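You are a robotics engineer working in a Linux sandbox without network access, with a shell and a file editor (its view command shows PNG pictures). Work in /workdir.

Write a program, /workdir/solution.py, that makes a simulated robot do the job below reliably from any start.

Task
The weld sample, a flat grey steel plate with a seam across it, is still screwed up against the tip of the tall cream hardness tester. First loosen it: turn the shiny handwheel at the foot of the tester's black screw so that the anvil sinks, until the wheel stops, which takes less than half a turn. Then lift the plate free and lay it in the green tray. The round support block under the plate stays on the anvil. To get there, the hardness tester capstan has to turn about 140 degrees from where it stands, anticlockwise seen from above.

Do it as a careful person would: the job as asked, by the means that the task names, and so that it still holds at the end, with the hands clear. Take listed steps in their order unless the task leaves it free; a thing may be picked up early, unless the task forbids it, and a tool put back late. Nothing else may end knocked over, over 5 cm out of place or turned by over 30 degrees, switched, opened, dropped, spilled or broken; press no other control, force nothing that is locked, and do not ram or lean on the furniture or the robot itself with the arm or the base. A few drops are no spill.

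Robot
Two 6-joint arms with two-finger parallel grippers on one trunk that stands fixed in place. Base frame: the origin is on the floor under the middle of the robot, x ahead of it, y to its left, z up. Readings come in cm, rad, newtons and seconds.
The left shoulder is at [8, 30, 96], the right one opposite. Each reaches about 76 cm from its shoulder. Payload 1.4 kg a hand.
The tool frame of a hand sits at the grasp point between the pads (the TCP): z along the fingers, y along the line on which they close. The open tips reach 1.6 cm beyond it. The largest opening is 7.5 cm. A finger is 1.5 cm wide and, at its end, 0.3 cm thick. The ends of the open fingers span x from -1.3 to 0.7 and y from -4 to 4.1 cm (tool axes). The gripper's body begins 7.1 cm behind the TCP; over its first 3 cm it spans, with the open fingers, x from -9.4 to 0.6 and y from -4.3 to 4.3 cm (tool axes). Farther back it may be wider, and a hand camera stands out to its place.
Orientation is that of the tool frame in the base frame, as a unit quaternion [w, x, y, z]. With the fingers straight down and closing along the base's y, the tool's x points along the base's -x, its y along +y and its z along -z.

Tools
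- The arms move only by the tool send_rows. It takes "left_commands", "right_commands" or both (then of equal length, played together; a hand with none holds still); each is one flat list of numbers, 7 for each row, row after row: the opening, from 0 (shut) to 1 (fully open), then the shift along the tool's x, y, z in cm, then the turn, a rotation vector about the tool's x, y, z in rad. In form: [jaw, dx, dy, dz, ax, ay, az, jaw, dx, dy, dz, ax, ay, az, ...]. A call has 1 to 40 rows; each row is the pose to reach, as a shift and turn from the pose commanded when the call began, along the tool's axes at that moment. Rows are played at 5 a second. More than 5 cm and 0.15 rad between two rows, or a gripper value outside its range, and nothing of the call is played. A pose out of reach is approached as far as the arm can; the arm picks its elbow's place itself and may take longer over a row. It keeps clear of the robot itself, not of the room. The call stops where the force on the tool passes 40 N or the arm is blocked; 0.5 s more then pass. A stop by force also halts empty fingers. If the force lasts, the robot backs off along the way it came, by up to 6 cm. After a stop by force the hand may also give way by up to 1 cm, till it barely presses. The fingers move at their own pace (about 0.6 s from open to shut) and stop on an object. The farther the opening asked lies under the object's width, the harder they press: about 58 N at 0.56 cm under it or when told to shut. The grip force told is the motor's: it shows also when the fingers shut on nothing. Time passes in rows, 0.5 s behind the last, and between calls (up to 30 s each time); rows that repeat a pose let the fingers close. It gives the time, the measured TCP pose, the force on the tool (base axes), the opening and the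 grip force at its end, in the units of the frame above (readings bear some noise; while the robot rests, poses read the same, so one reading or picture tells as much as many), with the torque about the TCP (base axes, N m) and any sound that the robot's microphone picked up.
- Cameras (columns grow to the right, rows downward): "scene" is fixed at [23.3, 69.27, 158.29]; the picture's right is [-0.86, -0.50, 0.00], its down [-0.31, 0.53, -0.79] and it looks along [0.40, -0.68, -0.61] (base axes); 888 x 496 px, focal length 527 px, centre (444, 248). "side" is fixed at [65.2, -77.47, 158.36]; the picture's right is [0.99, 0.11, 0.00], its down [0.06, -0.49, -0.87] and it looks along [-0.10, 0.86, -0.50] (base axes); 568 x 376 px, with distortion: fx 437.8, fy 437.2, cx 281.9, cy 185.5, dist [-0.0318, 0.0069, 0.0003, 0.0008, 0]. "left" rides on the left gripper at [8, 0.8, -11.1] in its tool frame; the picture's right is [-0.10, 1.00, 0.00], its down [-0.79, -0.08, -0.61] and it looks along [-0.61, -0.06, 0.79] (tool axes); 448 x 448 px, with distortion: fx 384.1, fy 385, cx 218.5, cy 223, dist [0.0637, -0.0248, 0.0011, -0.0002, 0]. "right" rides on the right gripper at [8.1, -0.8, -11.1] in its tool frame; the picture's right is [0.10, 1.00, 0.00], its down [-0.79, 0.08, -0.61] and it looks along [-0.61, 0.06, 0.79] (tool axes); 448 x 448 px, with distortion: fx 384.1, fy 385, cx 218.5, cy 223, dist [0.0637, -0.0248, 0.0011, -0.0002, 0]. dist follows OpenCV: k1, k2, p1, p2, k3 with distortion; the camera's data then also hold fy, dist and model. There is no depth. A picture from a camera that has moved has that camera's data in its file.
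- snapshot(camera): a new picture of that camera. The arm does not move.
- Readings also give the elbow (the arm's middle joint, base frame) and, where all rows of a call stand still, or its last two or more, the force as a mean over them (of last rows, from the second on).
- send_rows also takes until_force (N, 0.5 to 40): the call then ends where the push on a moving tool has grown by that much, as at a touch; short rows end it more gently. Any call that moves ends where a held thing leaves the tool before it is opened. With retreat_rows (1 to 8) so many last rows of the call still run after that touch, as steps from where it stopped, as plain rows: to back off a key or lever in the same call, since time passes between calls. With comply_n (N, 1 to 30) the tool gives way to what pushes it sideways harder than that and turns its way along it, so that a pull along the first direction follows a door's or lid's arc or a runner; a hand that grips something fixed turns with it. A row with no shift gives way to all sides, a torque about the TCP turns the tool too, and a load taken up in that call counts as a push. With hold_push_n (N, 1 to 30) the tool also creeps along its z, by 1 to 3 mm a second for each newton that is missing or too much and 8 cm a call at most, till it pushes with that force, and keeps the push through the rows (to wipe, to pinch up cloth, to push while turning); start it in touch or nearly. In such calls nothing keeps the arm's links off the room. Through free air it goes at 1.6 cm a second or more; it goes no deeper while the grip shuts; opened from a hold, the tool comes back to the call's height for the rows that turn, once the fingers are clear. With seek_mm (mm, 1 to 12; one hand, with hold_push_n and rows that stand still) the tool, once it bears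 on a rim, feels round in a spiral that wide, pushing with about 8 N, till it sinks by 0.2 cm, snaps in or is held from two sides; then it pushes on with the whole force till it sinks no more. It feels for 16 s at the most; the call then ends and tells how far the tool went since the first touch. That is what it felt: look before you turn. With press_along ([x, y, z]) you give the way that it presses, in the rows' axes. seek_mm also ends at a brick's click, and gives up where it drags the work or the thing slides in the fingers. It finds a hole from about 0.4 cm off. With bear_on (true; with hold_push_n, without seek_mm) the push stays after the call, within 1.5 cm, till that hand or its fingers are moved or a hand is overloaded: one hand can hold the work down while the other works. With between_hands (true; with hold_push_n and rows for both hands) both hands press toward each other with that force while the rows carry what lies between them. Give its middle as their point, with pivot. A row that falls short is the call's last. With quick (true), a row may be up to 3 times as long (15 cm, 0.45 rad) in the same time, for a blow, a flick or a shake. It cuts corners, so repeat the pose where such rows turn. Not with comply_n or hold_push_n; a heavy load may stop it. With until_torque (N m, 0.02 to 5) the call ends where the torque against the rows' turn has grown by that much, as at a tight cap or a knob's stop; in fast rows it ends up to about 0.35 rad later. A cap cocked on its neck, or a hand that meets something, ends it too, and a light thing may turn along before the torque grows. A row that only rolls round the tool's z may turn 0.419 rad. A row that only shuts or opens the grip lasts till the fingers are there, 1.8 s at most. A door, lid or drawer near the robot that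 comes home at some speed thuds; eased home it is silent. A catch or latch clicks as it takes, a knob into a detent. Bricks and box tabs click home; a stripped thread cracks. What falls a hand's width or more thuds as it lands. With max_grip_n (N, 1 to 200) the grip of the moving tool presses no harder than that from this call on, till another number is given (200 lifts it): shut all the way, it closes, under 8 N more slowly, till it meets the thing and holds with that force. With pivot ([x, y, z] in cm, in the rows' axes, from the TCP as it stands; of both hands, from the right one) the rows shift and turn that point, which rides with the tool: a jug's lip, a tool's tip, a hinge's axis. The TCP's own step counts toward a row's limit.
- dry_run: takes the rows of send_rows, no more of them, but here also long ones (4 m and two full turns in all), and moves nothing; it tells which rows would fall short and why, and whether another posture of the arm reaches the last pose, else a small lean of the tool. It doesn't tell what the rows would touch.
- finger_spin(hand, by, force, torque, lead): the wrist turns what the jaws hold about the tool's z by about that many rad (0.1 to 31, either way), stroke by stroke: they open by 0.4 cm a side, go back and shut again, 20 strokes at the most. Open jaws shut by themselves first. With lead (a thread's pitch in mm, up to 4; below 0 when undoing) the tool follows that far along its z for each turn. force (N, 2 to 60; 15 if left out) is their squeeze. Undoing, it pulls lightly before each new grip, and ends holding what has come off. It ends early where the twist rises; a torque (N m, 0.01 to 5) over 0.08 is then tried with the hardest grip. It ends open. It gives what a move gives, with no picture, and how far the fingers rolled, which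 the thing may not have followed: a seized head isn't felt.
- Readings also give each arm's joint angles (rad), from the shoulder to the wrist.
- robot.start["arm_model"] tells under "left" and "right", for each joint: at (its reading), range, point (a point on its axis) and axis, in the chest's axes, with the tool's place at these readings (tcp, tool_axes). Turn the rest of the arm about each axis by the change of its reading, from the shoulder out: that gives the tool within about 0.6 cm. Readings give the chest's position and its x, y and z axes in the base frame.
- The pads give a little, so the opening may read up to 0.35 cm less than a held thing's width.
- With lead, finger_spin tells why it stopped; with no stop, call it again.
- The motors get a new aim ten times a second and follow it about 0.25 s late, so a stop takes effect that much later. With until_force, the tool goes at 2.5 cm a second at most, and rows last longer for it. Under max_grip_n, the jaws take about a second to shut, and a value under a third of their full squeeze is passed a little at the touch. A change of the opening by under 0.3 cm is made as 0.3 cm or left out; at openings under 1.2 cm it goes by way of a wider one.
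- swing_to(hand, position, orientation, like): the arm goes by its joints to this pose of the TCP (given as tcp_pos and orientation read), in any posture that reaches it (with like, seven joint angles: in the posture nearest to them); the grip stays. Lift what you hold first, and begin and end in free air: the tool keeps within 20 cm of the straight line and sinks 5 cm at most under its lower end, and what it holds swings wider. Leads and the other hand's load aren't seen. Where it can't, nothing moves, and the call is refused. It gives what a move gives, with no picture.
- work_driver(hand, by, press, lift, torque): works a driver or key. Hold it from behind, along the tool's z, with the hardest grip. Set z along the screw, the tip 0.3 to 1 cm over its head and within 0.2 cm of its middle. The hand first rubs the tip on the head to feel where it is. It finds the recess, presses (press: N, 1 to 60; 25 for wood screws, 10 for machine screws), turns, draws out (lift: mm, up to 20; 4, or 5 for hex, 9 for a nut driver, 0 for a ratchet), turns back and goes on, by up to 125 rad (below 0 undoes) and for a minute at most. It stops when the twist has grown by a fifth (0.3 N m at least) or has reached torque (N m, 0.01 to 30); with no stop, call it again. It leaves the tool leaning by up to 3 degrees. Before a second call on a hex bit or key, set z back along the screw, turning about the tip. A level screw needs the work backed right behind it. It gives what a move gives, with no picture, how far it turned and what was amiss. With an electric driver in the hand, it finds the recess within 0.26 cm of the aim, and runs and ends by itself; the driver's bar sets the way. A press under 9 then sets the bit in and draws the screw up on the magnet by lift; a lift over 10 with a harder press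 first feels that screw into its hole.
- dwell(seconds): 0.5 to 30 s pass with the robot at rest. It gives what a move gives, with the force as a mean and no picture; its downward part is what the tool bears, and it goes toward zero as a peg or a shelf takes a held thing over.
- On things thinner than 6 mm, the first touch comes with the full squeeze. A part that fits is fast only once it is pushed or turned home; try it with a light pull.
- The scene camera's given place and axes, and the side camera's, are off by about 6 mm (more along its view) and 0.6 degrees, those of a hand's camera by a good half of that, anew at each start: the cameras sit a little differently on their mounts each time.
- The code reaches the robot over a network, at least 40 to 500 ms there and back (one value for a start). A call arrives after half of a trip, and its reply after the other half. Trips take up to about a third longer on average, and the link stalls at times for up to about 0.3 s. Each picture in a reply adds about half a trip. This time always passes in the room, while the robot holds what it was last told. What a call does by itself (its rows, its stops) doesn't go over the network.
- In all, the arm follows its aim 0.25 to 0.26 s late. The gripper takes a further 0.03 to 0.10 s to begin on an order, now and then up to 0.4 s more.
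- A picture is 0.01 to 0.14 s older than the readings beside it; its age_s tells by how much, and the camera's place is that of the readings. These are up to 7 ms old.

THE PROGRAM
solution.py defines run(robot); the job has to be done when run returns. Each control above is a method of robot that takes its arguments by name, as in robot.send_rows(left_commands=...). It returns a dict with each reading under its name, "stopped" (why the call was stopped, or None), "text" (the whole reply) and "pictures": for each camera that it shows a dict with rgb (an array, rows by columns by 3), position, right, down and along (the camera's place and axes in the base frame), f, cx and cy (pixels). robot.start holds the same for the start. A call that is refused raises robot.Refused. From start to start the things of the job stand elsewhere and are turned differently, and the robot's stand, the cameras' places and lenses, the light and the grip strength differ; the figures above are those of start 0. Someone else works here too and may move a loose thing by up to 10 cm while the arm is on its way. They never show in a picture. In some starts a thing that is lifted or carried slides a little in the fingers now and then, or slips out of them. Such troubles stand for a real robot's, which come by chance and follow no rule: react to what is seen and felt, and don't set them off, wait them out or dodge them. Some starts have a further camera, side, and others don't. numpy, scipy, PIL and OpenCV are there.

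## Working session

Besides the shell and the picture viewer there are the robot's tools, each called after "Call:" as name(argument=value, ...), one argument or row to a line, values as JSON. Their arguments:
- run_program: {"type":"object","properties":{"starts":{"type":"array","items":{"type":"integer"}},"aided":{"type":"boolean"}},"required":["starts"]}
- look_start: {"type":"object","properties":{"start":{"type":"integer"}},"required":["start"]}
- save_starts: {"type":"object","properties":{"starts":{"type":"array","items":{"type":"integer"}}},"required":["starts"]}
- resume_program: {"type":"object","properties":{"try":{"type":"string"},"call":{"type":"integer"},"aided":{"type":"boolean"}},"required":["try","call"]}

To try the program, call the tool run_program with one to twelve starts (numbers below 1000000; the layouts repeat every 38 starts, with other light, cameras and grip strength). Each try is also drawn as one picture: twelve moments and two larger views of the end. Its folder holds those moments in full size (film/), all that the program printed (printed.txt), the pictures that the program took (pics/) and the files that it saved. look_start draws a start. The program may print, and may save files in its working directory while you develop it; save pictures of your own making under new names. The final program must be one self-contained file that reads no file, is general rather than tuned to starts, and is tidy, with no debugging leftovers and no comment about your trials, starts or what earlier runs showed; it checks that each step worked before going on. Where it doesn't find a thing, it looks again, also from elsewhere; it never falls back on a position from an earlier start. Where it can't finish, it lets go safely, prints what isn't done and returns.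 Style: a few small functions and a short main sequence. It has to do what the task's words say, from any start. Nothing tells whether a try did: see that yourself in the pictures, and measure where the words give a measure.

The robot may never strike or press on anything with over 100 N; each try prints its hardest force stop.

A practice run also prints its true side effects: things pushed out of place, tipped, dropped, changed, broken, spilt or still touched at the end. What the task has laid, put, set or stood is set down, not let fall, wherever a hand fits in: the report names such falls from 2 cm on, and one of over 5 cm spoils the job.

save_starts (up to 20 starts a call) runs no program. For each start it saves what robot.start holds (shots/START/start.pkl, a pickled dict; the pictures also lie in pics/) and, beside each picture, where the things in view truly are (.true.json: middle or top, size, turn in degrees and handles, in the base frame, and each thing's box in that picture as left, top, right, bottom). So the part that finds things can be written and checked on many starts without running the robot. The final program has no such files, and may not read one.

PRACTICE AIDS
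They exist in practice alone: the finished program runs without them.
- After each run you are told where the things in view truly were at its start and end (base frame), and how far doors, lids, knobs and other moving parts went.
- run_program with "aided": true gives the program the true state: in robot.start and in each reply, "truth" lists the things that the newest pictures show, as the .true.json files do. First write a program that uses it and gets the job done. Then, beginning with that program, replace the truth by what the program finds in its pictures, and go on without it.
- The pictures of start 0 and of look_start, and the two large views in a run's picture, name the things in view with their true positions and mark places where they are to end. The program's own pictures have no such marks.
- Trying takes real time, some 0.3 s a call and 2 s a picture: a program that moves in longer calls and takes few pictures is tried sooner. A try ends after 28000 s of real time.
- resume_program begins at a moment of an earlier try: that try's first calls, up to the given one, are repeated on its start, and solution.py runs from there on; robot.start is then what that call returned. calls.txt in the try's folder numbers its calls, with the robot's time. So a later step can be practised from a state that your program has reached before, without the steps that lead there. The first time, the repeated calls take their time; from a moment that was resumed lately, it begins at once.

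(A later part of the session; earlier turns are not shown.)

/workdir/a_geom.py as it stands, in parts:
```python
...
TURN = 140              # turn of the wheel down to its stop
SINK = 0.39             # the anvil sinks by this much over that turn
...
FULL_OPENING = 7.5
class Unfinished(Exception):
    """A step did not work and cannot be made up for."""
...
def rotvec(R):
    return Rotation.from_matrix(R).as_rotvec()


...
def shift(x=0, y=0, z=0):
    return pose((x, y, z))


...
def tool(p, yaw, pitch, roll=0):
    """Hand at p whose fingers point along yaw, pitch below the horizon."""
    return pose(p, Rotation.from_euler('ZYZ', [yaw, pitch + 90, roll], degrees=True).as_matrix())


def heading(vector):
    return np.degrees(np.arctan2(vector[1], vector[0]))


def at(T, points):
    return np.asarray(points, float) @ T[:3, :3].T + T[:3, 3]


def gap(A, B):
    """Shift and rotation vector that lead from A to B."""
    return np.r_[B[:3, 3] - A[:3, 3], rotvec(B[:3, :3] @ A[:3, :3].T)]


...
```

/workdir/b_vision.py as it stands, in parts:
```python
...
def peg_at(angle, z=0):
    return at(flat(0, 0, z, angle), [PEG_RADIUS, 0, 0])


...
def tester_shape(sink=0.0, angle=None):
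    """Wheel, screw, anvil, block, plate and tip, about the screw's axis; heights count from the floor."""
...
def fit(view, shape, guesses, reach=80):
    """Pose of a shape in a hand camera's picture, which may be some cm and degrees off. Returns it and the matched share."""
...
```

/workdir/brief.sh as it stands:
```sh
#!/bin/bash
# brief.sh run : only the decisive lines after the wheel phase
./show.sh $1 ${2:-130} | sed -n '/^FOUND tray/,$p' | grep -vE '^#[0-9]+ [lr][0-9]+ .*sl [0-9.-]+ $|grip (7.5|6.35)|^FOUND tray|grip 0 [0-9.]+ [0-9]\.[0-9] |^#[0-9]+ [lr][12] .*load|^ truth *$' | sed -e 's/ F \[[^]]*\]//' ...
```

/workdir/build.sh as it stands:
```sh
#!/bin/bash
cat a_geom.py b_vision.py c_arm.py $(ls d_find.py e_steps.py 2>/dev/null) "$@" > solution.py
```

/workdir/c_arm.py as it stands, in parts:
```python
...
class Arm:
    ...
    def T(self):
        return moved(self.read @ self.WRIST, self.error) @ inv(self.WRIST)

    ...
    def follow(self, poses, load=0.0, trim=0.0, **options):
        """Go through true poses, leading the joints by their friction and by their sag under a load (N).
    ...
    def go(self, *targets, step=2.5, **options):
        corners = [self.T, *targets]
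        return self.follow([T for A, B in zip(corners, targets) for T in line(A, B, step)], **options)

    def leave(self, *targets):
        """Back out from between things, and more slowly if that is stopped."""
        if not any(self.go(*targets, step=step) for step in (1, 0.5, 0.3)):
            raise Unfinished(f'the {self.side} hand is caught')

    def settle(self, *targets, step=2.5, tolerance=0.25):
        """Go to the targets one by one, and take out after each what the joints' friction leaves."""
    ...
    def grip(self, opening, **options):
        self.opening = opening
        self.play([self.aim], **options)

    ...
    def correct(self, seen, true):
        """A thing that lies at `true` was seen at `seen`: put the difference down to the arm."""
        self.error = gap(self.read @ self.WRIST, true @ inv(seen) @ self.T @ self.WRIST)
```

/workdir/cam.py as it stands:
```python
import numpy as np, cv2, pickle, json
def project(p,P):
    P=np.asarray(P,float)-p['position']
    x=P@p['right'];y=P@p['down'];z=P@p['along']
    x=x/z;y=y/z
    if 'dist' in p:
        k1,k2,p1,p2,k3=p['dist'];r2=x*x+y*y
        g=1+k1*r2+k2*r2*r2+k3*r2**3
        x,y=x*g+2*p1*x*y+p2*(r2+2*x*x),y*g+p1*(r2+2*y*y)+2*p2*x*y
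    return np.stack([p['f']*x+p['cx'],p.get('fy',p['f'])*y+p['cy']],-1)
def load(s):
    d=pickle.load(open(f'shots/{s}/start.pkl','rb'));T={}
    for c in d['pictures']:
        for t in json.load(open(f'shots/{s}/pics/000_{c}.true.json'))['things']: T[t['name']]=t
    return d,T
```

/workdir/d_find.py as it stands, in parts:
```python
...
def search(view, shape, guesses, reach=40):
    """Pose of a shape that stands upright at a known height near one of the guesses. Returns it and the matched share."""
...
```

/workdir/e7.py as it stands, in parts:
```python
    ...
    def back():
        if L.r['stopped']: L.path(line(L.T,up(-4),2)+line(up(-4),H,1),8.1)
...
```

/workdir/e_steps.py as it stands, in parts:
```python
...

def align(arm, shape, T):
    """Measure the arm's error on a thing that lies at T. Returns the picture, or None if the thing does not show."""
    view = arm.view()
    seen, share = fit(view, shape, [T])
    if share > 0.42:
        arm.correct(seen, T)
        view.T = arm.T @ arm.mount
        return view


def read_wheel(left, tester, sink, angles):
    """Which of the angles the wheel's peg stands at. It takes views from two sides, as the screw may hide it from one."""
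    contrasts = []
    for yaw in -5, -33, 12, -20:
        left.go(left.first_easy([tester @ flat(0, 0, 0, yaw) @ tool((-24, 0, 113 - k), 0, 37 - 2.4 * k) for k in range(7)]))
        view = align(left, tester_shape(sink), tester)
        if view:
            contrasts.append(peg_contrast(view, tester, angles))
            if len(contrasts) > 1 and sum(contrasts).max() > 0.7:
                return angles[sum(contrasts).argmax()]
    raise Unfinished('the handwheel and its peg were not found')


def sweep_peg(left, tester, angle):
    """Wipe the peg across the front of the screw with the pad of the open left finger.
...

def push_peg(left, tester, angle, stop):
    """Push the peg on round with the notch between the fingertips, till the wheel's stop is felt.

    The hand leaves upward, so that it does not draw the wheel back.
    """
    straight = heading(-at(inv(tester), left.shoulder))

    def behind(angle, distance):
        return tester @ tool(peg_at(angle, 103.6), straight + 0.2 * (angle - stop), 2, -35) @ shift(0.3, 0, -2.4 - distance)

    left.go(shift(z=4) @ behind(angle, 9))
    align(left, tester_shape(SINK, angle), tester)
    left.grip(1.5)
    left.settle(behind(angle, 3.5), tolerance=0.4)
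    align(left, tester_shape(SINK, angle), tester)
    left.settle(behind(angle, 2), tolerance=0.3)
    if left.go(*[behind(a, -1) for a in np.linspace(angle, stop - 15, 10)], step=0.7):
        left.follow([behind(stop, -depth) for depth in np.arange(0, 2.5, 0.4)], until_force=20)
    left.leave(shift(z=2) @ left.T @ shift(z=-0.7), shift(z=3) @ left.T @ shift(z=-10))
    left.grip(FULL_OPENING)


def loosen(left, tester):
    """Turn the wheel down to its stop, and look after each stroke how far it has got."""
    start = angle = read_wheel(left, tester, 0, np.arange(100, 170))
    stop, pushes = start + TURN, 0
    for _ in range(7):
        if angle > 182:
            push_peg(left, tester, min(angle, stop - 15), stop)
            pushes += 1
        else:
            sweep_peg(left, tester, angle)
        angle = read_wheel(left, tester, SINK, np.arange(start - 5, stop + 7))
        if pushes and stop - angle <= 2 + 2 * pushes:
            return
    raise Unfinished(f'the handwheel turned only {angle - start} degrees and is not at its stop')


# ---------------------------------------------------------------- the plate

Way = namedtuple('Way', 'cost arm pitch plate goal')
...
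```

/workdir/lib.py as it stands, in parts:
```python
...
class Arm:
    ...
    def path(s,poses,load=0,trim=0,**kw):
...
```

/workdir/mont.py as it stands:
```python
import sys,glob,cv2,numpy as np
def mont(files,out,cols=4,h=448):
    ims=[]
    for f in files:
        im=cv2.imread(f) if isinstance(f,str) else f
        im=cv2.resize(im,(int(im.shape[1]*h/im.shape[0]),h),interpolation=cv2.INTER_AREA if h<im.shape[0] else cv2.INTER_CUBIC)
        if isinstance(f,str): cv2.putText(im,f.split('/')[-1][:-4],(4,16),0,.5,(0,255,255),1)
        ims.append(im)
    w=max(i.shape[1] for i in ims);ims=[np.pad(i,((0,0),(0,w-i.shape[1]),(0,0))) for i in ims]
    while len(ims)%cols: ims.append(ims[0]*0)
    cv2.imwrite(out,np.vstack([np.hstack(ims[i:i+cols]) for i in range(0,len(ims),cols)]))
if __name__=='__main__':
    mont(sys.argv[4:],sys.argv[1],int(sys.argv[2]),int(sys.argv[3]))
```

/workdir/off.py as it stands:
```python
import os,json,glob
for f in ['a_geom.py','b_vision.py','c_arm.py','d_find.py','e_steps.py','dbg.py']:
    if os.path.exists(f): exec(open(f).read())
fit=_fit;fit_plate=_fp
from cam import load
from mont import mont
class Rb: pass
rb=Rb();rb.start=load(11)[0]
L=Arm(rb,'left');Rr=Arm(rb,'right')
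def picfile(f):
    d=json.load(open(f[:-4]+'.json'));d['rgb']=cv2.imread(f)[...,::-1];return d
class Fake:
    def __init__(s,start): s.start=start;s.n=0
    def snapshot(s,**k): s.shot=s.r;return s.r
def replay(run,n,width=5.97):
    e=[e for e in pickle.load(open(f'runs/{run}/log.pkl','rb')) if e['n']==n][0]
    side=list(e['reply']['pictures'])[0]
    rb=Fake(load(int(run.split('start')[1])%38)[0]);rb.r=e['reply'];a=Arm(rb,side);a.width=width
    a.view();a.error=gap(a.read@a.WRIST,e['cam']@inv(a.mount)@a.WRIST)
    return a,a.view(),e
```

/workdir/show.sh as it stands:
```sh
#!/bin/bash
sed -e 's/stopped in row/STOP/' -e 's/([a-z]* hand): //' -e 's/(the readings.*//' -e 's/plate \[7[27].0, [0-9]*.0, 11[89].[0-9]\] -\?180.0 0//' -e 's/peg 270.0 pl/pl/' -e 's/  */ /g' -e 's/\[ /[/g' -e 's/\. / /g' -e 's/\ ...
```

```bash
cd /workdir && for s in 50 76 78 79 81 83 86 87; do echo "== $s"; ./show.sh 037_start$s 190 | sed -n '1,/^FOUND tray/p' | awk '/grip 1.5/{f=1} f' | grep -E 'w 1\.[45]|PEG' | tail -5 ; done
```

```text
== 50
#56 l2 [73 16.2 102.7] [-10 3 -35] e [-0.2 -0.1 -0.8] lag 1.3 F [8 -1 -1] w 1.52 sl 1.13 
#58 l14 [76 15.6 103.7] [-10 2 -35] e [-0.1 -0.3 0.3] lag 0.8 F [-5 3 -0] w 1.52 sl 0.89 
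#59 l7 [78.8 15.1 103.8] [-8 2 -35] e [-0.1 -0.4 0.4] lag 1.0 F [-16 4 -1] w 1.52 sl 0.60 
#60 l13 [68.7 16.2 106.6] [-8 2 -35] e [-0.1 -0.2 -0.4] lag 0.8 F [6 -1 0] w 1.52 sl 1.34 
PEG 272 true 267.8
== 76
#21 l3 [67.2 20.4 103.7] [-18 2 -35] e [0.1 -0.1 0.2] lag 0.3 F [-8 2 -0] w 1.48 sl 1.36 
#24 l13 [74.3 15.9 103.9] [-11 1 -35] e [-0.2 -0.5 0.5] lag 1.0 F [-2 0 0] w 1.48 sl 0.86 
#25 l7 [74.8 16 103.8] [-7 3 -35] e [-2.5 0.1 0.4] lag 0.0 F [2 -1 2] w 1.48 sl 0.80 STOP 4 (left): the force on the tool changed by as much as was asked; th
#26 l13 [64.8 17.2 106.8] [-7 3 -35] e [-0.1 -0.1 -0.6] lag 0.5 F [7 -2 0] w 1.48 sl 1.42 
PEG 274 true 270.0
== 78
#21 l3 [66.3 7.5 103.7] [-33 2 -35] e [-0 -0.1 0.1] lag 0.4 F [-10 3 1] w 1.49 sl 1.40 
#24 l14 [73.4 1 103.7] [-23 2 -36] e [-0.3 -0.4 0.3] lag 0.8 F [-13 6 -0] w 1.49 sl 0.82 
#25 l7 [73.7 0.9 103.8] [-21 2 -35] e [-2.8 0.3 0.5] lag 0.0 F [1 -1 1] w 1.49 sl 0.79 STOP 3 (left): the force on the tool passed its limit at 40 N (the readi
#26 l13 [64.1 4.4 106.7] [-21 3 -35] e [-0.2 -0.2 -0.5] lag 0.5 F [7 -2 1] w 1.49 sl 1.42 
PEG 269 true 270.0
== 79
#21 l3 [61.7 23.9 103.7] [-18 2 -35] e [0 -0.3 0.1] lag 0.3 F [-8 1 0] w 1.44 sl 1.60 
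#24 l14 [69.3 18.9 103.6] [-9 2 -35] e [-0.2 -0.6 0.2] lag 0.7 F [-9 2 -2] w 1.44 sl 1.21 
#25 l7 [69.8 18.8 103.6] [-6 4 -35] e [-2.5 -0.2 0.2] lag 0.0 F [-0 -0 2] w 1.44 sl 1.16 STOP 4 (left): the force on the tool changed by as much as was asked; th
#26 l13 [59.9 19.7 106.6] [-6 4 -35] e [0.1 -0.1 -0.6] lag 0.5 F [5 -0 -0] w 1.44 sl 1.64 
PEG 275 true 270.0
== 81
#21 l4 [67.5 19.9 103.6] [-22 2 -35] e [0 -0.2 0 ] lag 0.5 F [-4 1 1] w 1.46 sl 1.32 
#23 l2 [68.8 19.2 103.7] [-22 2 -35] e [0 -0.2 0.2] lag 0.6 F [-8 1 0] w 1.46 sl 1.13 
#26 l14 [74.1 14.8 103.4] [-14 3 -36] e [-1.2 0.2 0 ] lag 0.0 F [1 0 0] w 1.46 sl 0.72 STOP 14 (left): the force on the tool passed its limit at 40 N (the read
#27 l13 [64.4 17.4 106.4] [-14 4 -36] e [0 0.1 -0.5] lag 0.5 F [6 -1 -0] w 1.46 sl 1.36 
PEG 272 true 270.0
== 83
#21 l3 [63.2 6.7 103.5] [-34 2 -35] e [-0.1 -0.1 -0 ] lag 0.4 F [-7 2 -0] w 1.48 sl 1.34 
#24 l14 [70.2 0.4 103.7] [-24 2 -35] e [-0.4 -0.5 0.3] lag 0.8 F [-13 6 -1] w 1.48 sl 0.74 
#25 l7 [70.8 0.4 103.4] [-22 4 -35] e [-2.5 0.3 0.1] lag 0.0 F [1 -1 2] w 1.48 sl 0.66 STOP 4 (left): the force on the tool changed by as much as was asked; th
#26 l13 [61.5 4 106.8] [-21 4 -35] e [0 -0.1 -0.3] lag 0.5 F [8 -3 1] w 1.48 sl 1.33 
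PEG 270 true 270.0
== 86
#21 l3 [62 20.1 103.6] [-22 2 -35] e [-0 -0.1 -0 ] lag 0.4 F [-6 1 0] w 1.52 sl 1.55 
#24 l14 [69.4 14.5 103.5] [-12 2 -35] e [-0.3 -0.5 0.1] lag 0.7 F [-10 2 0] w 1.52 sl 1.16 
#25 l7 [70.3 14.3 103.6] [-9 4 -35] e [-2.3 -0.2 0.2] lag 0.0 F [-0 -1 1] w 1.52 sl 1.08 STOP 5 (left): the force on the tool changed by as much as was asked; th
#26 l13 [60.3 15.9 106.8] [-9 4 -35] e [-0.1 -0.1 -0.5] lag 0.5 F [7 -1 -0] w 1.52 sl 1.59 
PEG 269 true 270.0
== 87
#21 l3 [63.7 7.4 103.7] [-35 2 -35] e [-0 -0.1 0.2] lag 0.4 F [-6 2 -0] w 1.48 sl 1.46 
#25 l14 [70.9 0.6 103.8] [-24 2 -35] e [-0.3 -0.4 0.4] lag 0.9 F [-12 5 -0] w 1.48 sl 0.91 
#26 l7 [71.3 0.7 103.6] [-22 4 -35] e [-2.7 0.4 0.2] lag 0.0 F [1 0 1] w 1.48 sl 0.87 STOP 4 (left): the force on the tool changed by as much as was asked; th
#27 l13 [61.8 4.2 106.7] [-21 3 -35] e [-0.2 -0.1 -0.6] lag 0.5 F [8 -3 1] w 1.48 sl 1.47 
PEG 269 true 270.0
```

```bash
cd /workdir && ./brief.sh 037_start79 130; ./brief.sh 037_start50 130 | tail -22
```

```text
PLAN 3 right 60 [51.2 2.7] 15
#34 fit 0.63 [-1.7 1.2 0.7] [-1.3 -1.7 6.3]
 ~ 1 1#36 fit 0.69 [-0.1 0.2 -0 ] [0.7 2 1.1]
 ~ 1 4 ~ 3 1 ~ -1 2 ~ 3 0 ~ -2 0 ~ 2 1 ~ -1 0 ~ 2 1 ~ -1 1#46 l4 [69.4 24.9 119 ] [0 -12 -0] e [-0 0.2 0.1] lag 1.1 w 
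 ~ -1 2 ~ 2 0#49 grip 0 5.98 51.9 
 truth plate [53.0, 2.1, 86.8] -165.0 0
PLAN 0 right 60 [51.2 2.3] 15
#60 fit 0.81 [2 0.3 0.1] [-1.5 -0.6 1.1]
#62 fit 0.84 [-0 -0 -0.1] [-0.1 -0.2 -0.2]
#68 grip 0 5.98 52.2 
#69 r25 [52.1 2.9 102.4] [21 43 9] e [5 22.2 4.2] lag 0.0 w 0.0 sl 0.60 STOP 9 (right): LOST; 
 truth plate [52.9, 2.7, 86.8] -165.0 0
#71 grip 0 0.0 39.8 
 truth plate [52.9, 2.7, 86.8] -165.0 0
#77 match 0.96 [-0.5 0.1] 3.6 truth plate [52.9, 2.7, 86.8] -165.0 0
 spot plate 84 0.85 [53.4 2.9] 16
FOUND plate [53.4 2.9] 16 truth plate [52.9, 2.7, 86.8] -165.0 0
PLAN 2 right 55 [53.4 2.9] 16
#90 fit 0.83 [-0.3 0.3 0 ] [-1.4 -0.6 -0.5]
#92 fit 0.78 [0.1 -0.2 -0 ] [-0.2 -0.3 -0.3]
#98 grip 0 5.98 52.5 
#99 r26 [54.4 3.6 99.6] [19 43 5] e [7.2 22.8 1.4] lag 0.0 w 0.0 sl 0.67 STOP 8 (right): LOST;
 truth plate [53.0, 2.7, 86.8] -165.0 0
#101 grip 0 0.0 40.0 
 truth plate [53.0, 2.7, 86.8] -165.0 0
#107 match 0.97 [1.5 0 ] 3.6 truth plate [53.0, 2.7, 86.8] -165.0 0
 spot plate 114 0.83 [53.5 2.9] 16
FOUND plate [53.5 2.9] 16 truth plate [53.0, 2.7, 86.8] -165.0 0
PLAN 2 right 55 [53.5 2.9] 16
#120 fit 0.83 [-0.3 0.3 0 ] [-1.4 -0.6 -0.5]
#122 fit 0.77 [0.1 -0.1 -0.1] [-0.3 -0.3 -0.3]
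#127 grip 0 5.98 51.6 
#128 r26 [54.5 3.6 102.4] [20 41 6] e [7.3 22.8 4.2] lag 0.0 w 0.0 sl 0.59 STOP 9 (right): LOST;
 truth plate [53.2, 3.3, 86.8] -157.0 0
#130 grip 0 0.0 31.3 
 truth plate [53.2, 3.3, 86.8] -157.0 0
#136 match 0.96 [1.5 0 ] 3.6 truth plate [53.2, 3.3, 86.8] -157.0 0
 spot plate 143 0.69 [54.1 3.5] 24
FOUND plate [54.1 3.5] 24 truth plate [53.2, 3.3, 86.8] -157.0 0
PLAN 2 right 55 [54.1 3.5] 24
#148 fit 0.83 [-0.6 0.1 -0.1] [-1.5 -0.5 -0.6]
#150 fit 0.81 [-0.2 0.3 0.1] [0 -0.4 0.2]
#154 grip 0 5.98 51.9 
#155 r26 [47.3 -19.4 98.2] [-3 45 -0] e [0.1 -0.1 0 ] lag 5.5 w 5.98 sl 1.67 load 8.1
#156 match 0.97 [2.7 -0 ] 5.4 truth plate [47.1, -18.8, 97.4] 178.0 9
sight False [-2.4 0.4 0 ] [2 0.3 -0.3]
#157 r5 [47 -19.5 98.3] [-2 45 -0] e [-0.2 -0.2 0.1] lag 5.6 w 5.98 sl 1.59 load 7.4
#158 match 0.97 [0 0] -0.0 truth plate [49.2, -19.3, 97.5] 179.0 10
sight True [0.1 0.3 -0 ] [-1.5 -0.3 -0.7]
#159 r26 [55 -19.5 88.3] [-1 54 0] e [0.3 0 0.7] lag 1.7 w 5.95 sl 1.28 load -1.5
 truth plate [57.2, -19.9, 87.2] 179.0 1
 truth plate [56.8, -19.9, 87.2] 179.0 0
#172 match 0.87 [-0.4 0.3] 0.9 truth plate [56.8, -19.9, 87.2] 179.0 0
 truth plate [56.8, -19.9, 87.2] 179.0 0
 
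#95 fit 0.79 [-0.2 0 -0 ] [-0.4 -0.5 -0.2]
#101 grip 0 5.97 60.4 
#102 r23 [56.9 -7.8 104.5] [1 32 7] e [3.8 5.9 6.3] lag 0.0 w 0.0 sl 1.09 STOP 19 (right): LOST
 truth peg 267.8 plate [56.3, -5.5, 86.8] 172.0 0
#104 grip 0 0.0 32.3 
 truth peg 267.8 plate [56.3, -5.5, 86.8] 172.0 0
#110 match 0.97 [-0.2 -1.5] 1.5 truth peg 267.8 plate [56.3, -5.5, 86.8] 172.0 0
 spot plate 117 0.78 [57.7 -4.6] -7
FOUND plate [57.7 -4.6] -7 truth peg 267.8 plate [56.3, -5.5, 86.8] 172.0 0
PLAN 2 right 55 [57.7 -4.6] -7
#123 fit 0.87 [-0.6 -0.2 0.1] [-1.5 -1.5 -0.2]
#125 fit 0.76 [0.1 -0.3 -0.1] [-0.3 -0.3 -0.3]
#128 grip 0 5.97 59.7 
#129 r20 [53.2 -15.6 98.4] [-2 44 -1] e [0.2 -0.2 0.2] lag 5.9 w 5.97 sl 1.39 load 7.8
#130 match 0.94 [2.3 -0.1] 6.9 truth peg 267.8 plate [52.7, -15.8, 96.0] 178.0 9
sight True [-2.3 0.5 -0.3] [0.3 0.2 1 ]
#131 r27 [60.6 -15.7 89 ] [-1 54 0] e [0.2 -0.2 1.3] lag 2.4 w 5.97 sl 0.82 load -1.4
 truth peg 267.8 plate [62.4, -16.7, 87.2] 177.0 1
 truth peg 267.8 plate [62.3, -16.8, 87.2] 177.0 0
#145 match 0.87 [-0.8 0.3] 0.9 truth peg 267.8 plate [62.3, -16.8, 87.2] 177.0 0
 truth peg 267.8 plate [62.3, -16.8, 87.2] 177.0 0
 
```

```bash
cd /workdir && ./show.sh 037_start50 170 | sed -n '1,/^FOUND tray/p'; ls runs/037_start50/*.png | head -40
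```

```text
FOUND tester [78.9 21.1] 0 truth peg 129.6 tray [61.9, -14.8] 179.0
edge [0 28] 0.75
#3 r7 [33.9 -36.4 102.7] [-25 86 -25] e [0 -0.1 0.2] lag 0.4 F [-0 0 -2] w 7.49 sl 1.19 
#4 l7 [33.4 36.2 103.1] [26 85 26] e [0.1 0.2 0.1] lag 0.5 F [4 -0 0] w 7.49 sl 1.23 
#5 l11 [55 23 113] [-5 37 0] e [-0 -0.2 -0 ] lag 0.4 F [-5 2 -3] w 7.49 sl 0.87 
#6 fit 0.56 [2.7 -1.5 -2.7] [2 4.5 -1 ]
 view 130 0.92
#7 l6 [58.7 34.4 109.1] [-33 27 -0] e [-0.1 0.2 0.1] lag 0.4 F [-8 -3 -5] w 7.49 sl 0.55 
#8 fit 0.51 [-0.8 -0.9 1 ] [-1.3 -2.1 -3.5]
 view 123 0.24
PEG 130 true 129.6
#9 l9 [67 28.7 107.5] [-25 0 -35] e [-0.1 -0.3 -0.4] lag 0.8 F [-6 -0 1] w 7.49 sl 1.01 
#10 fit 0.54 [0.4 0.8 0.4] [-0.3 -1 3.2]
#11 l7 [75.4 25 103.3] [-25 3 -37] e [0.2 -0.3 -2.6] lag 2.1 F [5 1 -0] w 7.49 sl 0.20 
#12 l2 [75.1 25.5 107 ] [-25 -1 -34] e [-0.1 0.2 1.2] lag 0.5 F [5 1 2] w 7.49 sl 0.21 
#14 l25 [71.4 17.3 104.6] [-19 1 -35] e [1.4 3.4 -1.2] lag 4.4 F [11 4 -1] w 7.49 sl 0.87 
#15 l12 [63.9 21.5 106.4] [-19 2 -35] e [0 0 -0.4] lag 0.8 F [5 -0 -0] w 7.49 sl 1.36 
#16 l9 [54.9 22.9 112.8] [-5 37 0] e [-0.1 -0.3 -0.2] lag 0.2 F [-6 2 -5] w 7.49 sl 0.61 
#17 fit 0.53 [-1.8 0.1 -0.8] [1.4 1.8 0.5]
 view 198 0.73
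#18 l5 [58.8 34.4 110 ] [-33 30 0] e [-0 0.2 -0 ] lag 0.2 F [-6 -3 -4] w 7.49 sl 0.61 
#19 fit 0.52 [-0.2 -0.6 0.9] [-1.5 -0.6 -1.6]
 view 193 1.20
PEG 194 true 197.0
#20 l9 [63 23.8 107.4] [-23 2 -35] e [0 -0.1 -0.3] lag 0.8 F [-0 1 2] w 7.49 sl 1.39 
#21 fit 0.48 [0.6 1.1 0 ] [0.5 -0.5 3.1]
#22 grip 1.5 1.55 0.0 
#23 l3 [68.2 21.8 103.6] [-22 2 -35] e [0.1 -0.1 0 ] lag 0.3 F [-9 0 1] w 1.55 sl 1.18 
#24 fit 0.54 [1.5 0.3 0.7] [0.1 -0.5 5.3]
#25 l2 [69.5 20.9 103.7] [-23 2 -35] e [-0 -0.4 0.2] lag 0.6 F [-9 0 0] w 1.55 sl 1.03 
#28 l14 [76.4 17.2 103.2] [-8 2 -35] e [0.3 1.4 -0.3] lag 1.8 F [-9 4 0] w 1.49 sl 0.38 
#29 l7 [76.4 16.6 107.1] [-6 -4 -36] e [-2.5 1.2 3.8] lag 4.3 F [-17 4 -0] w 1.45 sl 0.36 
#30 l14 [66.5 17.5 109 ] [-6 -3 -36] e [-0 -0.2 -0.5] lag 0.9 F [8 -2 0] w 1.45 sl 1.24 
#31 grip 7.5 7.49 0.1 
#32 l10 [54.9 23.2 112.8] [-5 37 0] e [-0.1 0 -0.2] lag 0.3 F [-2 1 -1] w 7.49 sl 0.57 
#33 fit 0.47 [-0.5 -1.1 -1.6] [1 1.7 -5.5]
 view 244 1.06
#34 l6 [58.6 34.6 110.1] [-33 30 -0] e [-0.2 0.4 0.1] lag 0.5 F [-8 -2 -5] w 7.49 sl 0.54 
#35 fit 0.47 [-0.6 -1.3 1.1] [-1.5 -1 -1 ]
 view 212 1.16
PEG 246 true 248.1
#36 l10 [65.3 18 107.1] [-12 3 -35] e [-0.3 -0.3 -0.6] lag 0.6 F [-7 2 0] w 7.49 sl 1.29 
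#37 fit 0.61 [0.3 1.7 0.2] [1.9 -1.1 0.4]
#38 grip 1.5 1.55 0.1 
#39 l3 [70.7 17.4 103.5] [-12 2 -35] e [-0.2 0.3 -0 ] lag 0.5 F [-12 2 -0] w 1.55 sl 1.03 
#40 fit 0.55 [2.2 0.5 1.4] [0.3 0.1 2.3]
#41 l2 [72.3 16.4 104.2] [-12 1 -35] e [-0 -0.4 0.7] lag 1.2 F [-11 3 -1] w 1.55 sl 0.62 
#43 l14 [75.1 15.7 102.4] [-11 2 -35] e [-1 -0.1 -1 ] lag 1.3 F [7 -1 -2] w 1.55 sl 0.09 
#44 l7 [74.9 16 106.4] [-7 -5 -37] e [-4 0.6 3.1] lag 5.3 F [-14 3 1] w 1.55 sl 0.32 
#45 l14 [64.9 17 108.3] [-7 -5 -37] e [-0.1 -0.1 -0.3] lag 0.7 F [6 -1 0] w 1.55 sl 1.24 
#46 grip 7.5 7.46 0.0 
#47 l10 [55.1 23.3 111.9] [-5 35 0] e [0.1 0.2 -0.1] lag 0.2 F [0 1 -1] w 7.46 sl 0.57 
#48 fit 0.53 [-2.4 -2 -2.1] [-0.6 2.4 -2.8]
 view 265 0.81
#49 l6 [58.8 34.6 109 ] [-33 27 -0] e [-0.1 0.4 -0 ] lag 0.3 F [-10 -3 -6] w 7.46 sl 0.65 
#50 fit 0.46 [-0.2 -1.2 1.2] [-2 -1.2 -3.8]
 view 204 1.25
PEG 255 true 252.4
#51 l10 [66.1 17.4 107.8] [-10 2 -35] e [-0.1 -0.2 0.1] lag 0.4 F [-10 3 -2] w 7.46 sl 1.14 
#52 fit 0.52 [-1.1 1.8 0.5] [3 0.5 4.5]
#53 grip 1.5 1.52 0.0 
#54 l3 [71.6 16.5 103.7] [-10 2 -35] e [-0.1 -0.2 0.1] lag 0.6 F [-13 2 -1] w 1.52 sl 0.89 
#55 fit 0.56 [-4.2 -1 0.6] [-0.5 -8.1 -0.5]
#56 l2 [73 16.2 102.7] [-10 3 -35] e [-0.2 -0.1 -0.8] lag 1.3 F [8 -1 -1] w 1.52 sl 1.13 
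#58 l14 [76 15.6 103.7] [-10 2 -35] e [-0.1 -0.3 0.3] lag 0.8 F [-5 3 -0] w 1.52 sl 0.89 
#59 l7 [78.8 15.1 103.8] [-8 2 -35] e [-0.1 -0.4 0.4] lag 1.0 F [-16 4 -1] w 1.52 sl 0.60 
#60 l13 [68.7 16.2 106.6] [-8 2 -35] e [-0.1 -0.2 -0.4] lag 0.8 F [6 -1 0] w 1.52 sl 1.34 
#61 grip 7.5 7.49 0.1 
#62 l9 [55.1 23.4 113.2] [-5 37 0] e [0 0.2 0.2] lag 0.6 F [-6 2 -6] w 7.49 sl 1.01 
#63 fit 0.55 [0.6 -0.1 -3.8] [0 7.8 0 ]
 view 262 1.27
#64 l5 [58.6 34.6 110.4] [-33 30 0] e [-0.2 0.4 0.4] lag 0.7 F [1 -0 2] w 7.49 sl 0.56 
#65 fit 0.50 [-0.3 -1.2 1.2] [-2.5 -0.6 -4.8]
 view 272 1.16
PEG 272 true 267.8
FOUND tray [61.6 -14 ] -2 truth peg 267.8 tray [61.9, -14.8] 179.0
runs/037_start50/film.png
runs/037_start50/fit006.png
runs/037_start50/fit008.png
runs/037_start50/fit010.png
runs/037_start50/fit017.png
runs/037_start50/fit019.png
runs/037_start50/fit021.png
runs/037_start50/fit024.png
runs/037_start50/fit033.png
runs/037_start50/fit035.png
runs/037_start50/fit037.png
runs/037_start50/fit040.png
runs/037_start50/fit048.png
runs/037_start50/fit050.png
runs/037_start50/fit052.png
runs/037_start50/fit055.png
runs/037_start50/fit063.png
runs/037_start50/fit065.png
runs/037_start50/fit069.png
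runs/037_start50/fit071.png
runs/037_start50/fit093.png
runs/037_start50/fit095.png
runs/037_start50/fit110.png
runs/037_start50/fit123.png
runs/037_start50/fit125.png
runs/037_start50/fit130.png
runs/037_start50/fit145.png
runs/037_start50/sight130.png
runs/037_start50/spot117.png
```

```bash
cd /workdir && python3 - <<'EOF'
import cv2,numpy as np
ims=[cv2.imread(f'runs/037_start50/fit{n:03d}.png') for n in (21,24,37,40,52,55)]
for im,n in zip(ims,(21,24,37,40,52,55)): cv2.putText(im,str(n),(5,20),0,0.7,(0,255,255),2)
cv2.imwrite('m.png',np.vstack([np.hstack(ims[0::2]),np.hstack(ims[1::2])]))
EOF
```

```text
(no output)
```

View /workdir/m.png

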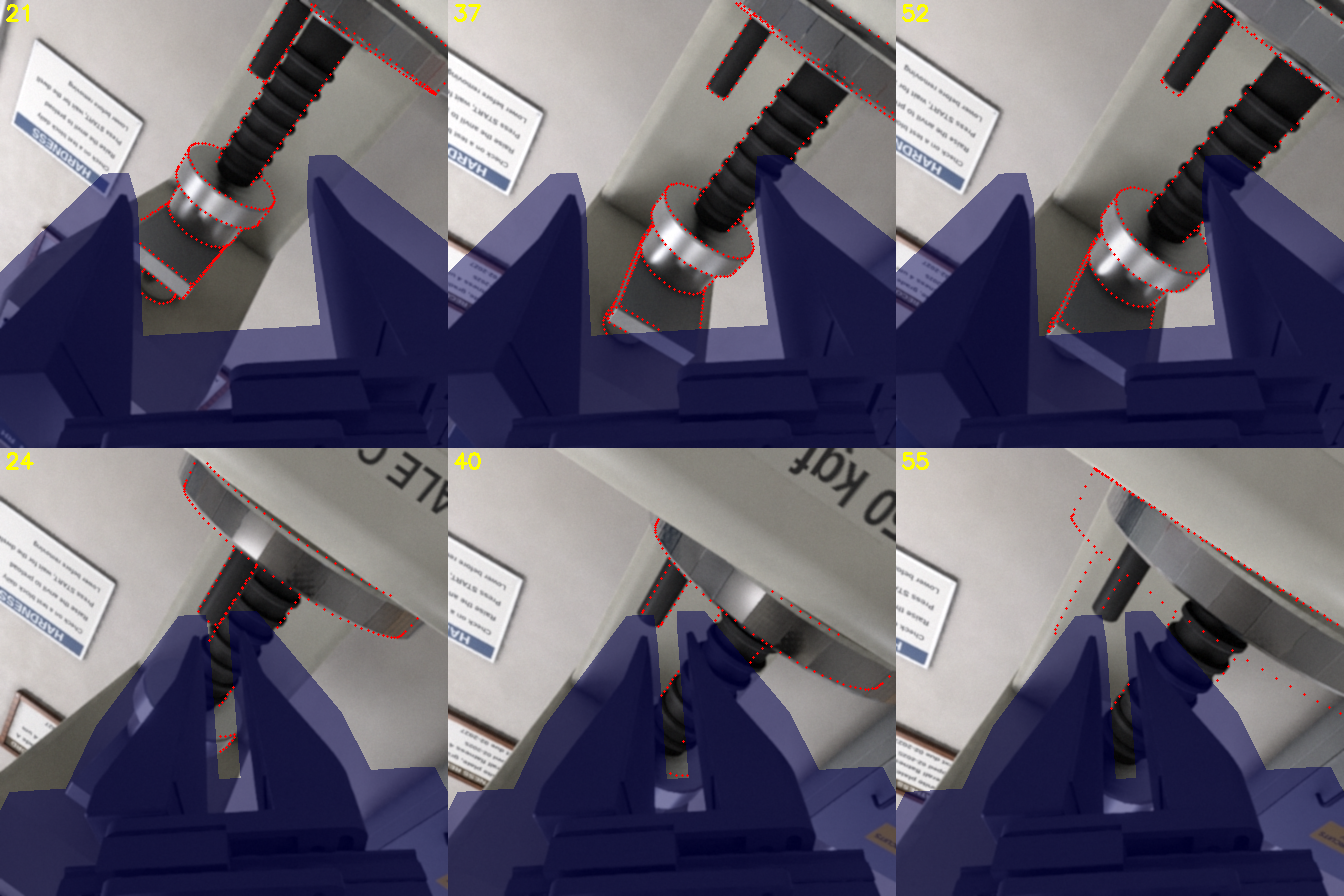

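```bash
cd /workdir && cat > t42.py <<'EOF'
exec(open('off.py').read())
import re
np.set_printoptions(precision=1,suppress=True,linewidth=200,sign=' ')
rows=[]
for d in sorted(glob.glob('runs/02[2-9]_*')+glob.glob('runs/03[07]_*')):
    if not os.path.exists(d+'/log.pkl'): continue
    t=open(d+'/printed.txt').read()
    log={e['n']:e for e in pickle.load(open(d+'/log.pkl','rb'))}
    for m in re.finditer(r'grip 1\.5(.*?)grip 7\.5',t,re.S):
        seg=m.group(1);n=int(re.search(r'#(\d+) fit',seg).group(1));e=log[n]
        T0=e['guesses'][0];tcp=e['cam']@inv(L.mount)
        C=T0@inv(e['T']);sh=tcp[:3,:3].T@(at(C,tcp[:3,3])-tcp[:3,3])
        shw=at(C,tcp[:3,3])-tcp[:3,3]
        ls=[l for l in seg.split('\n') if re.match(r'#\d+ l\d',l)]
        st=[l for l in ls if 'STOP' in l]
        rel=None
        if st:
            p=np.array(re.search(r'\[([^\]]*)\]',st[0]).group(1).split(),float);rel=p-T0[:3,3]
        peg=re.search(r'PEG (\d+) true (\S+)',t[m.end():])
        print(d[5:].ljust(12),n,'%.2f'%e['share'],'shift',shw,'rot %.0f'%np.degrees(norm(rotvec(C[:3,:3]))),'stop at',rel,peg and peg.group(2))
        if rel is not None and e['share']>.42: rows.append([*rel,*(rel-shw)])
rows=np.array(rows);print(rows.mean(0),rows.std(0).round(2).tolist())
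EOF
python3 t42.py
```

```text
022_start0   21 0.56 shift [ 0.3  0.2 -0.1] rot 0 stop at [ -3.1  -5.7 103.7] 270.0
022_start14  21 0.54 shift [ 0.   0.5 -0.2] rot 1 stop at [ -3.5  -5.5 103. ] 270.0
022_start16  21 0.53 shift [ 0.4  1.6 -0.1] rot 4 stop at [ -3.   -4.7 104. ] 270.0
022_start17  21 0.46 shift [-0.2  0.2  0. ] rot 3 stop at [ -2.2  -6.1 103.1] 270.0
022_start18  21 0.55 shift [ 0.1  0.1  0.6] rot 1 stop at [ -2.7  -5.4 103.7] 270.0
022_start19  21 0.52 shift [-0.1  0.   0.1] rot 1 stop at [ -3.6  -4.3 103.7] 270.0
022_start3   21 0.64 shift [-1.5 -0.1 -0.2] rot 2 stop at [ -4.7  -5.3 103.5] 270.0
022_start4   21 0.47 shift [-0.4  0.2  0. ] rot 2 stop at [ -2.6  -5.3 103.6] 270.0
023_start0   21 0.50 shift [ 0.3  0.3 -0. ] rot 1 stop at [ -3.6  -5.4 103.2] 270.0
023_start38  22 0.53 shift [ 0.1 -0.   0. ] rot 2 stop at [ -1.2  -6.2 103.7] 269.9
023_start40  21 0.50 shift [-0.4  0.3  0.1] rot 2 stop at [ -2.5  -5.2 103.4] 270.0
023_start41  21 0.64 shift [-1.5 -0.1 -0.5] rot 1 stop at [ -4.3  -5.1 103.8] 270.0
023_start42  21 0.51 shift [ 0.1  0.2 -0. ] rot 2 stop at [ -2.2  -5.5 103.6] 270.0
023_start44  22 0.55 shift [-0.6 -0.1 -0.1] rot 1 stop at [ -3.1  -5.3 103.8] 270.0
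023_start45  21 0.52 shift [-0.7 -0.1 -0.3] rot 3 stop at [ -3.7  -4.4 103.7] 270.0
023_start46  21 0.56 shift [-1.4  0.5 -0.7] rot 0 stop at [ -4.   -4.3 103.8] 270.0
024_start0   21 0.56 shift [-0.9  0.3 -0.7] rot 2 stop at [ -4.4  -5.1 102.7] 270.0
024_start39  21 0.52 shift [-2.4  1.  -0.8] rot 3 stop at [ -4.9  -3.8 103.2] 270.0
024_start43  21 0.54 shift [ 0.2  0.   0.6] rot 1 stop at [ -2.3  -6.  102.5] 270.0
024_start47  22 0.48 shift [-0.   0.2  0.6] rot 2 stop at [ -3.2  -5.5 103.5] 270.0
024_start48  21 0.47 shift [-0.2  0.   0.7] rot 2 stop at [ -2.3  -5.7 103.6] 270.0
024_start49  21 0.51 shift [-0.3  0.2  0. ] rot 1 stop at [ -2.5  -5.3 103.6] 270.0
026_start0   36 0.55 shift [ 0.1  0.4 -0.3] rot 2 stop at [ -3.6  -5.9 103.1] 270.0
026_start40  36 0.50 shift [-1.  -0.1 -0.1] rot 3 stop at [ -3.2  -5.1 103.4] 270.0
026_start48  36 0.52 shift [-0.7 -0.1 -0. ] rot 1 stop at [ -2.   -5.8 103.7] 270.0
026_start52  36 0.63 shift [-0.1 -0.2  0.3] rot 2 stop at [ -2.5  -5.7 103.3] 270.0
027_start0   22 0.56 shift [ 0.3  0.1 -0.4] rot 1 stop at [ -3.   -5.9 103.7] 270.0
027_start50  23 0.51 shift [-0.1  0.4 -0.2] rot 2 stop at [ -3.   -5.3 103.2] 270.0
027_start55  22 0.41 shift [-0.9  0.2  0.2] rot 5 stop at [ -3.4  -4.8 103.8] 270.0
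027_start76  22 0.54 shift [-0.7  0.1 -0.7] rot 2 stop at [ -3.2  -5.1 103.4] 270.0
029_start39  22 0.56 shift [-1.8  0.4 -0.7] rot 3 stop at [ -4.5  -4.  103.6] 270.0
029_start50  25 0.57 shift [-0.3  0.3 -0.4] rot 3 stop at [ -3.1  -5.1 103.2] 270.0
029_start52  22 0.57 shift [ 0. -0. -0.] rot 0 stop at [ -3.   -6.  103.3] 270.0
030_start0   22 0.53 shift [-0.8  0.3 -0.5] rot 2 stop at [ -4.2  -5.4 103.3] 270.0
030_start39  22 0.49 shift [-0.2  0.6  0. ] rot 3 stop at [ -3.   -5.  103.9] 270.0
030_start50  25 0.40 shift [-2.3  0.9 -0.6] rot 3 stop at [ -3.3  -5.  103.6] 270.0
030_start52  22 0.55 shift [ 0.  0. -0.] rot 1 stop at [ -2.7  -5.8 103.7] 270.0
030_start53  22 0.55 shift [-0.2  0.4  0. ] rot 2 stop at [ -2.6  -5.8 102.9] 270.0
030_start54  22 0.48 shift [-0.8  0.2 -0.7] rot 3 stop at [ -3.5  -4.3 104.2] 270.0
030_start55  22 0.49 shift [-0.3  0.1  0.5] rot 2 stop at [ -3.3  -5.3 102.9] 270.0
030_start56  24 0.49 shift [-0.5  0.2 -0. ] rot 2 stop at [ -3.1  -4.6 103.3] 270.0
037_start50  24 0.54 shift [-1.4  0.8 -0.6] rot 5 stop at None 248.1
037_start50  40 0.55 shift [-2.4 -0.1 -1.4] rot 2 stop at None 252.4
037_start50  55 0.56 shift [ 3.   1.  -0.1] rot 8 stop at None 267.8
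037_start76  22 0.43 shift [-0.6  0.1 -0.1] rot 3 stop at [ -2.6  -5.6 103.8] 270.0
037_start78  22 0.53 shift [-0.2  0.1 -0.2] rot 1 stop at [ -2.9  -5.4 103.8] 270.0
037_start79  22 0.58 shift [ 0.4 -0.  -0.2] rot 2 stop at [ -2.6  -5.9 103.6] 270.0
037_start81  22 0.61 shift [-1.5  0.1 -0.2] rot 1 stop at [ -4.1  -5.  103.4] 270.0
037_start83  22 0.59 shift [-0.2  0.1 -0.1] rot 1 stop at [ -2.6  -5.3 103.4] 270.0
037_start86  22 0.61 shift [-0.1  0.1  0.6] rot 1 stop at [ -2.4  -5.9 103.6] 270.0
037_start87  22 0.49 shift [-0.1  0.2 -0.1] rot 1 stop at [ -2.6  -5.2 103.6] 270.0
[ -3.1  -5.3 103.5  -2.7  -5.5 103.6] [0.75, 0.55, 0.34, 0.55, 0.52, 0.52]
```

```bash
cd /workdir && python3 - <<'EOF'
def sub(old,new,f='e_steps.py'):
    s=open(f).read(); assert s.count(old)==1,(f,old,s.count(old)); open(f,'w').write(s.replace(old,new))
s=open('e_steps.py').read()
sub(s[s.index("def align("):s.index("def read_wheel(")],'''def align(arm, shape, T, most=np.inf):
    """Correct the arm's error, by `most` cm at the most, on a thing that lies at T. Returns the picture if the thing shows."""
    view = arm.view()
    seen, share = fit(view, shape, [T])
    if share > 0.42 and norm(gap(arm.T, T @ inv(seen) @ arm.T)[:3]) < most:
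        arm.correct(seen, T)
        view.T = arm.T @ arm.mount
        return view


''')
s=open('e_steps.py').read()
sub(s[s.index("def push_peg("):s.index("# ---------------------------------------------------------------- the plate")],'''def push_peg(left, tester, angle, stop):
    """Push the peg on round with the notch between the fingertips. Tells whether the wheel's stop was felt.

    Close up the fingers hide much, so the second look only trims. The hand leaves upward, not to draw the wheel back.
    """
    straight = heading(-at(inv(tester), left.shoulder))

    def behind(angle, distance):
        return tester @ tool(peg_at(angle, 103.6), straight + 0.2 * (angle - stop), 2, -35) @ shift(0.3, 0, -2.4 - distance)

    left.go(shift(z=4) @ behind(angle, 9))
    sighted = align(left, tester_shape(SINK, angle), tester)
    left.grip(1.5)
    left.settle(behind(angle, 3.5), tolerance=0.4)
    align(left, tester_shape(SINK, angle), tester, most=1 if sighted else 2.5)
    left.settle(behind(angle, 2), tolerance=0.3)
    unhindered = (left.go(*[behind(a, -1) for a in np.linspace(angle, stop - 15, 10)], step=0.7)
                  and left.follow([behind(stop, -depth) for depth in np.arange(0, 2.5, 0.4)], until_force=20))
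    left.leave(shift(z=2) @ left.T @ shift(z=-0.7), shift(z=3) @ left.T @ shift(z=-10))
    left.grip(FULL_OPENING)
    return not unhindered


def loosen(left, tester):
    """Turn the wheel down till its stop is felt and seen, or till push after push leaves it at the stop's angle."""
    start = angle = read_wheel(left, tester, 0, np.arange(100, 170))
    stop, pushes, felt = start + TURN, 0, False
    for _ in range(8):
        if angle > 182:
            felt = push_peg(left, tester, min(angle, stop - 15), stop)
            pushes += 1
        else:
            sweep_peg(left, tester, angle)
        angle = read_wheel(left, tester, SINK, np.arange(start - 5, stop + 7))
        if (felt or pushes > 3) and stop - angle <= 2 + 2 * pushes:
            return
    raise Unfinished(f'the handwheel turned only {angle - start} degrees')


''')
sub("    for _ in range(7):\n        if plate is None","    for _ in range(10):\n        if plate is None")
EOF
./build.sh dbg.py; python3 -c "import solution"
```

```text
(no output)
```

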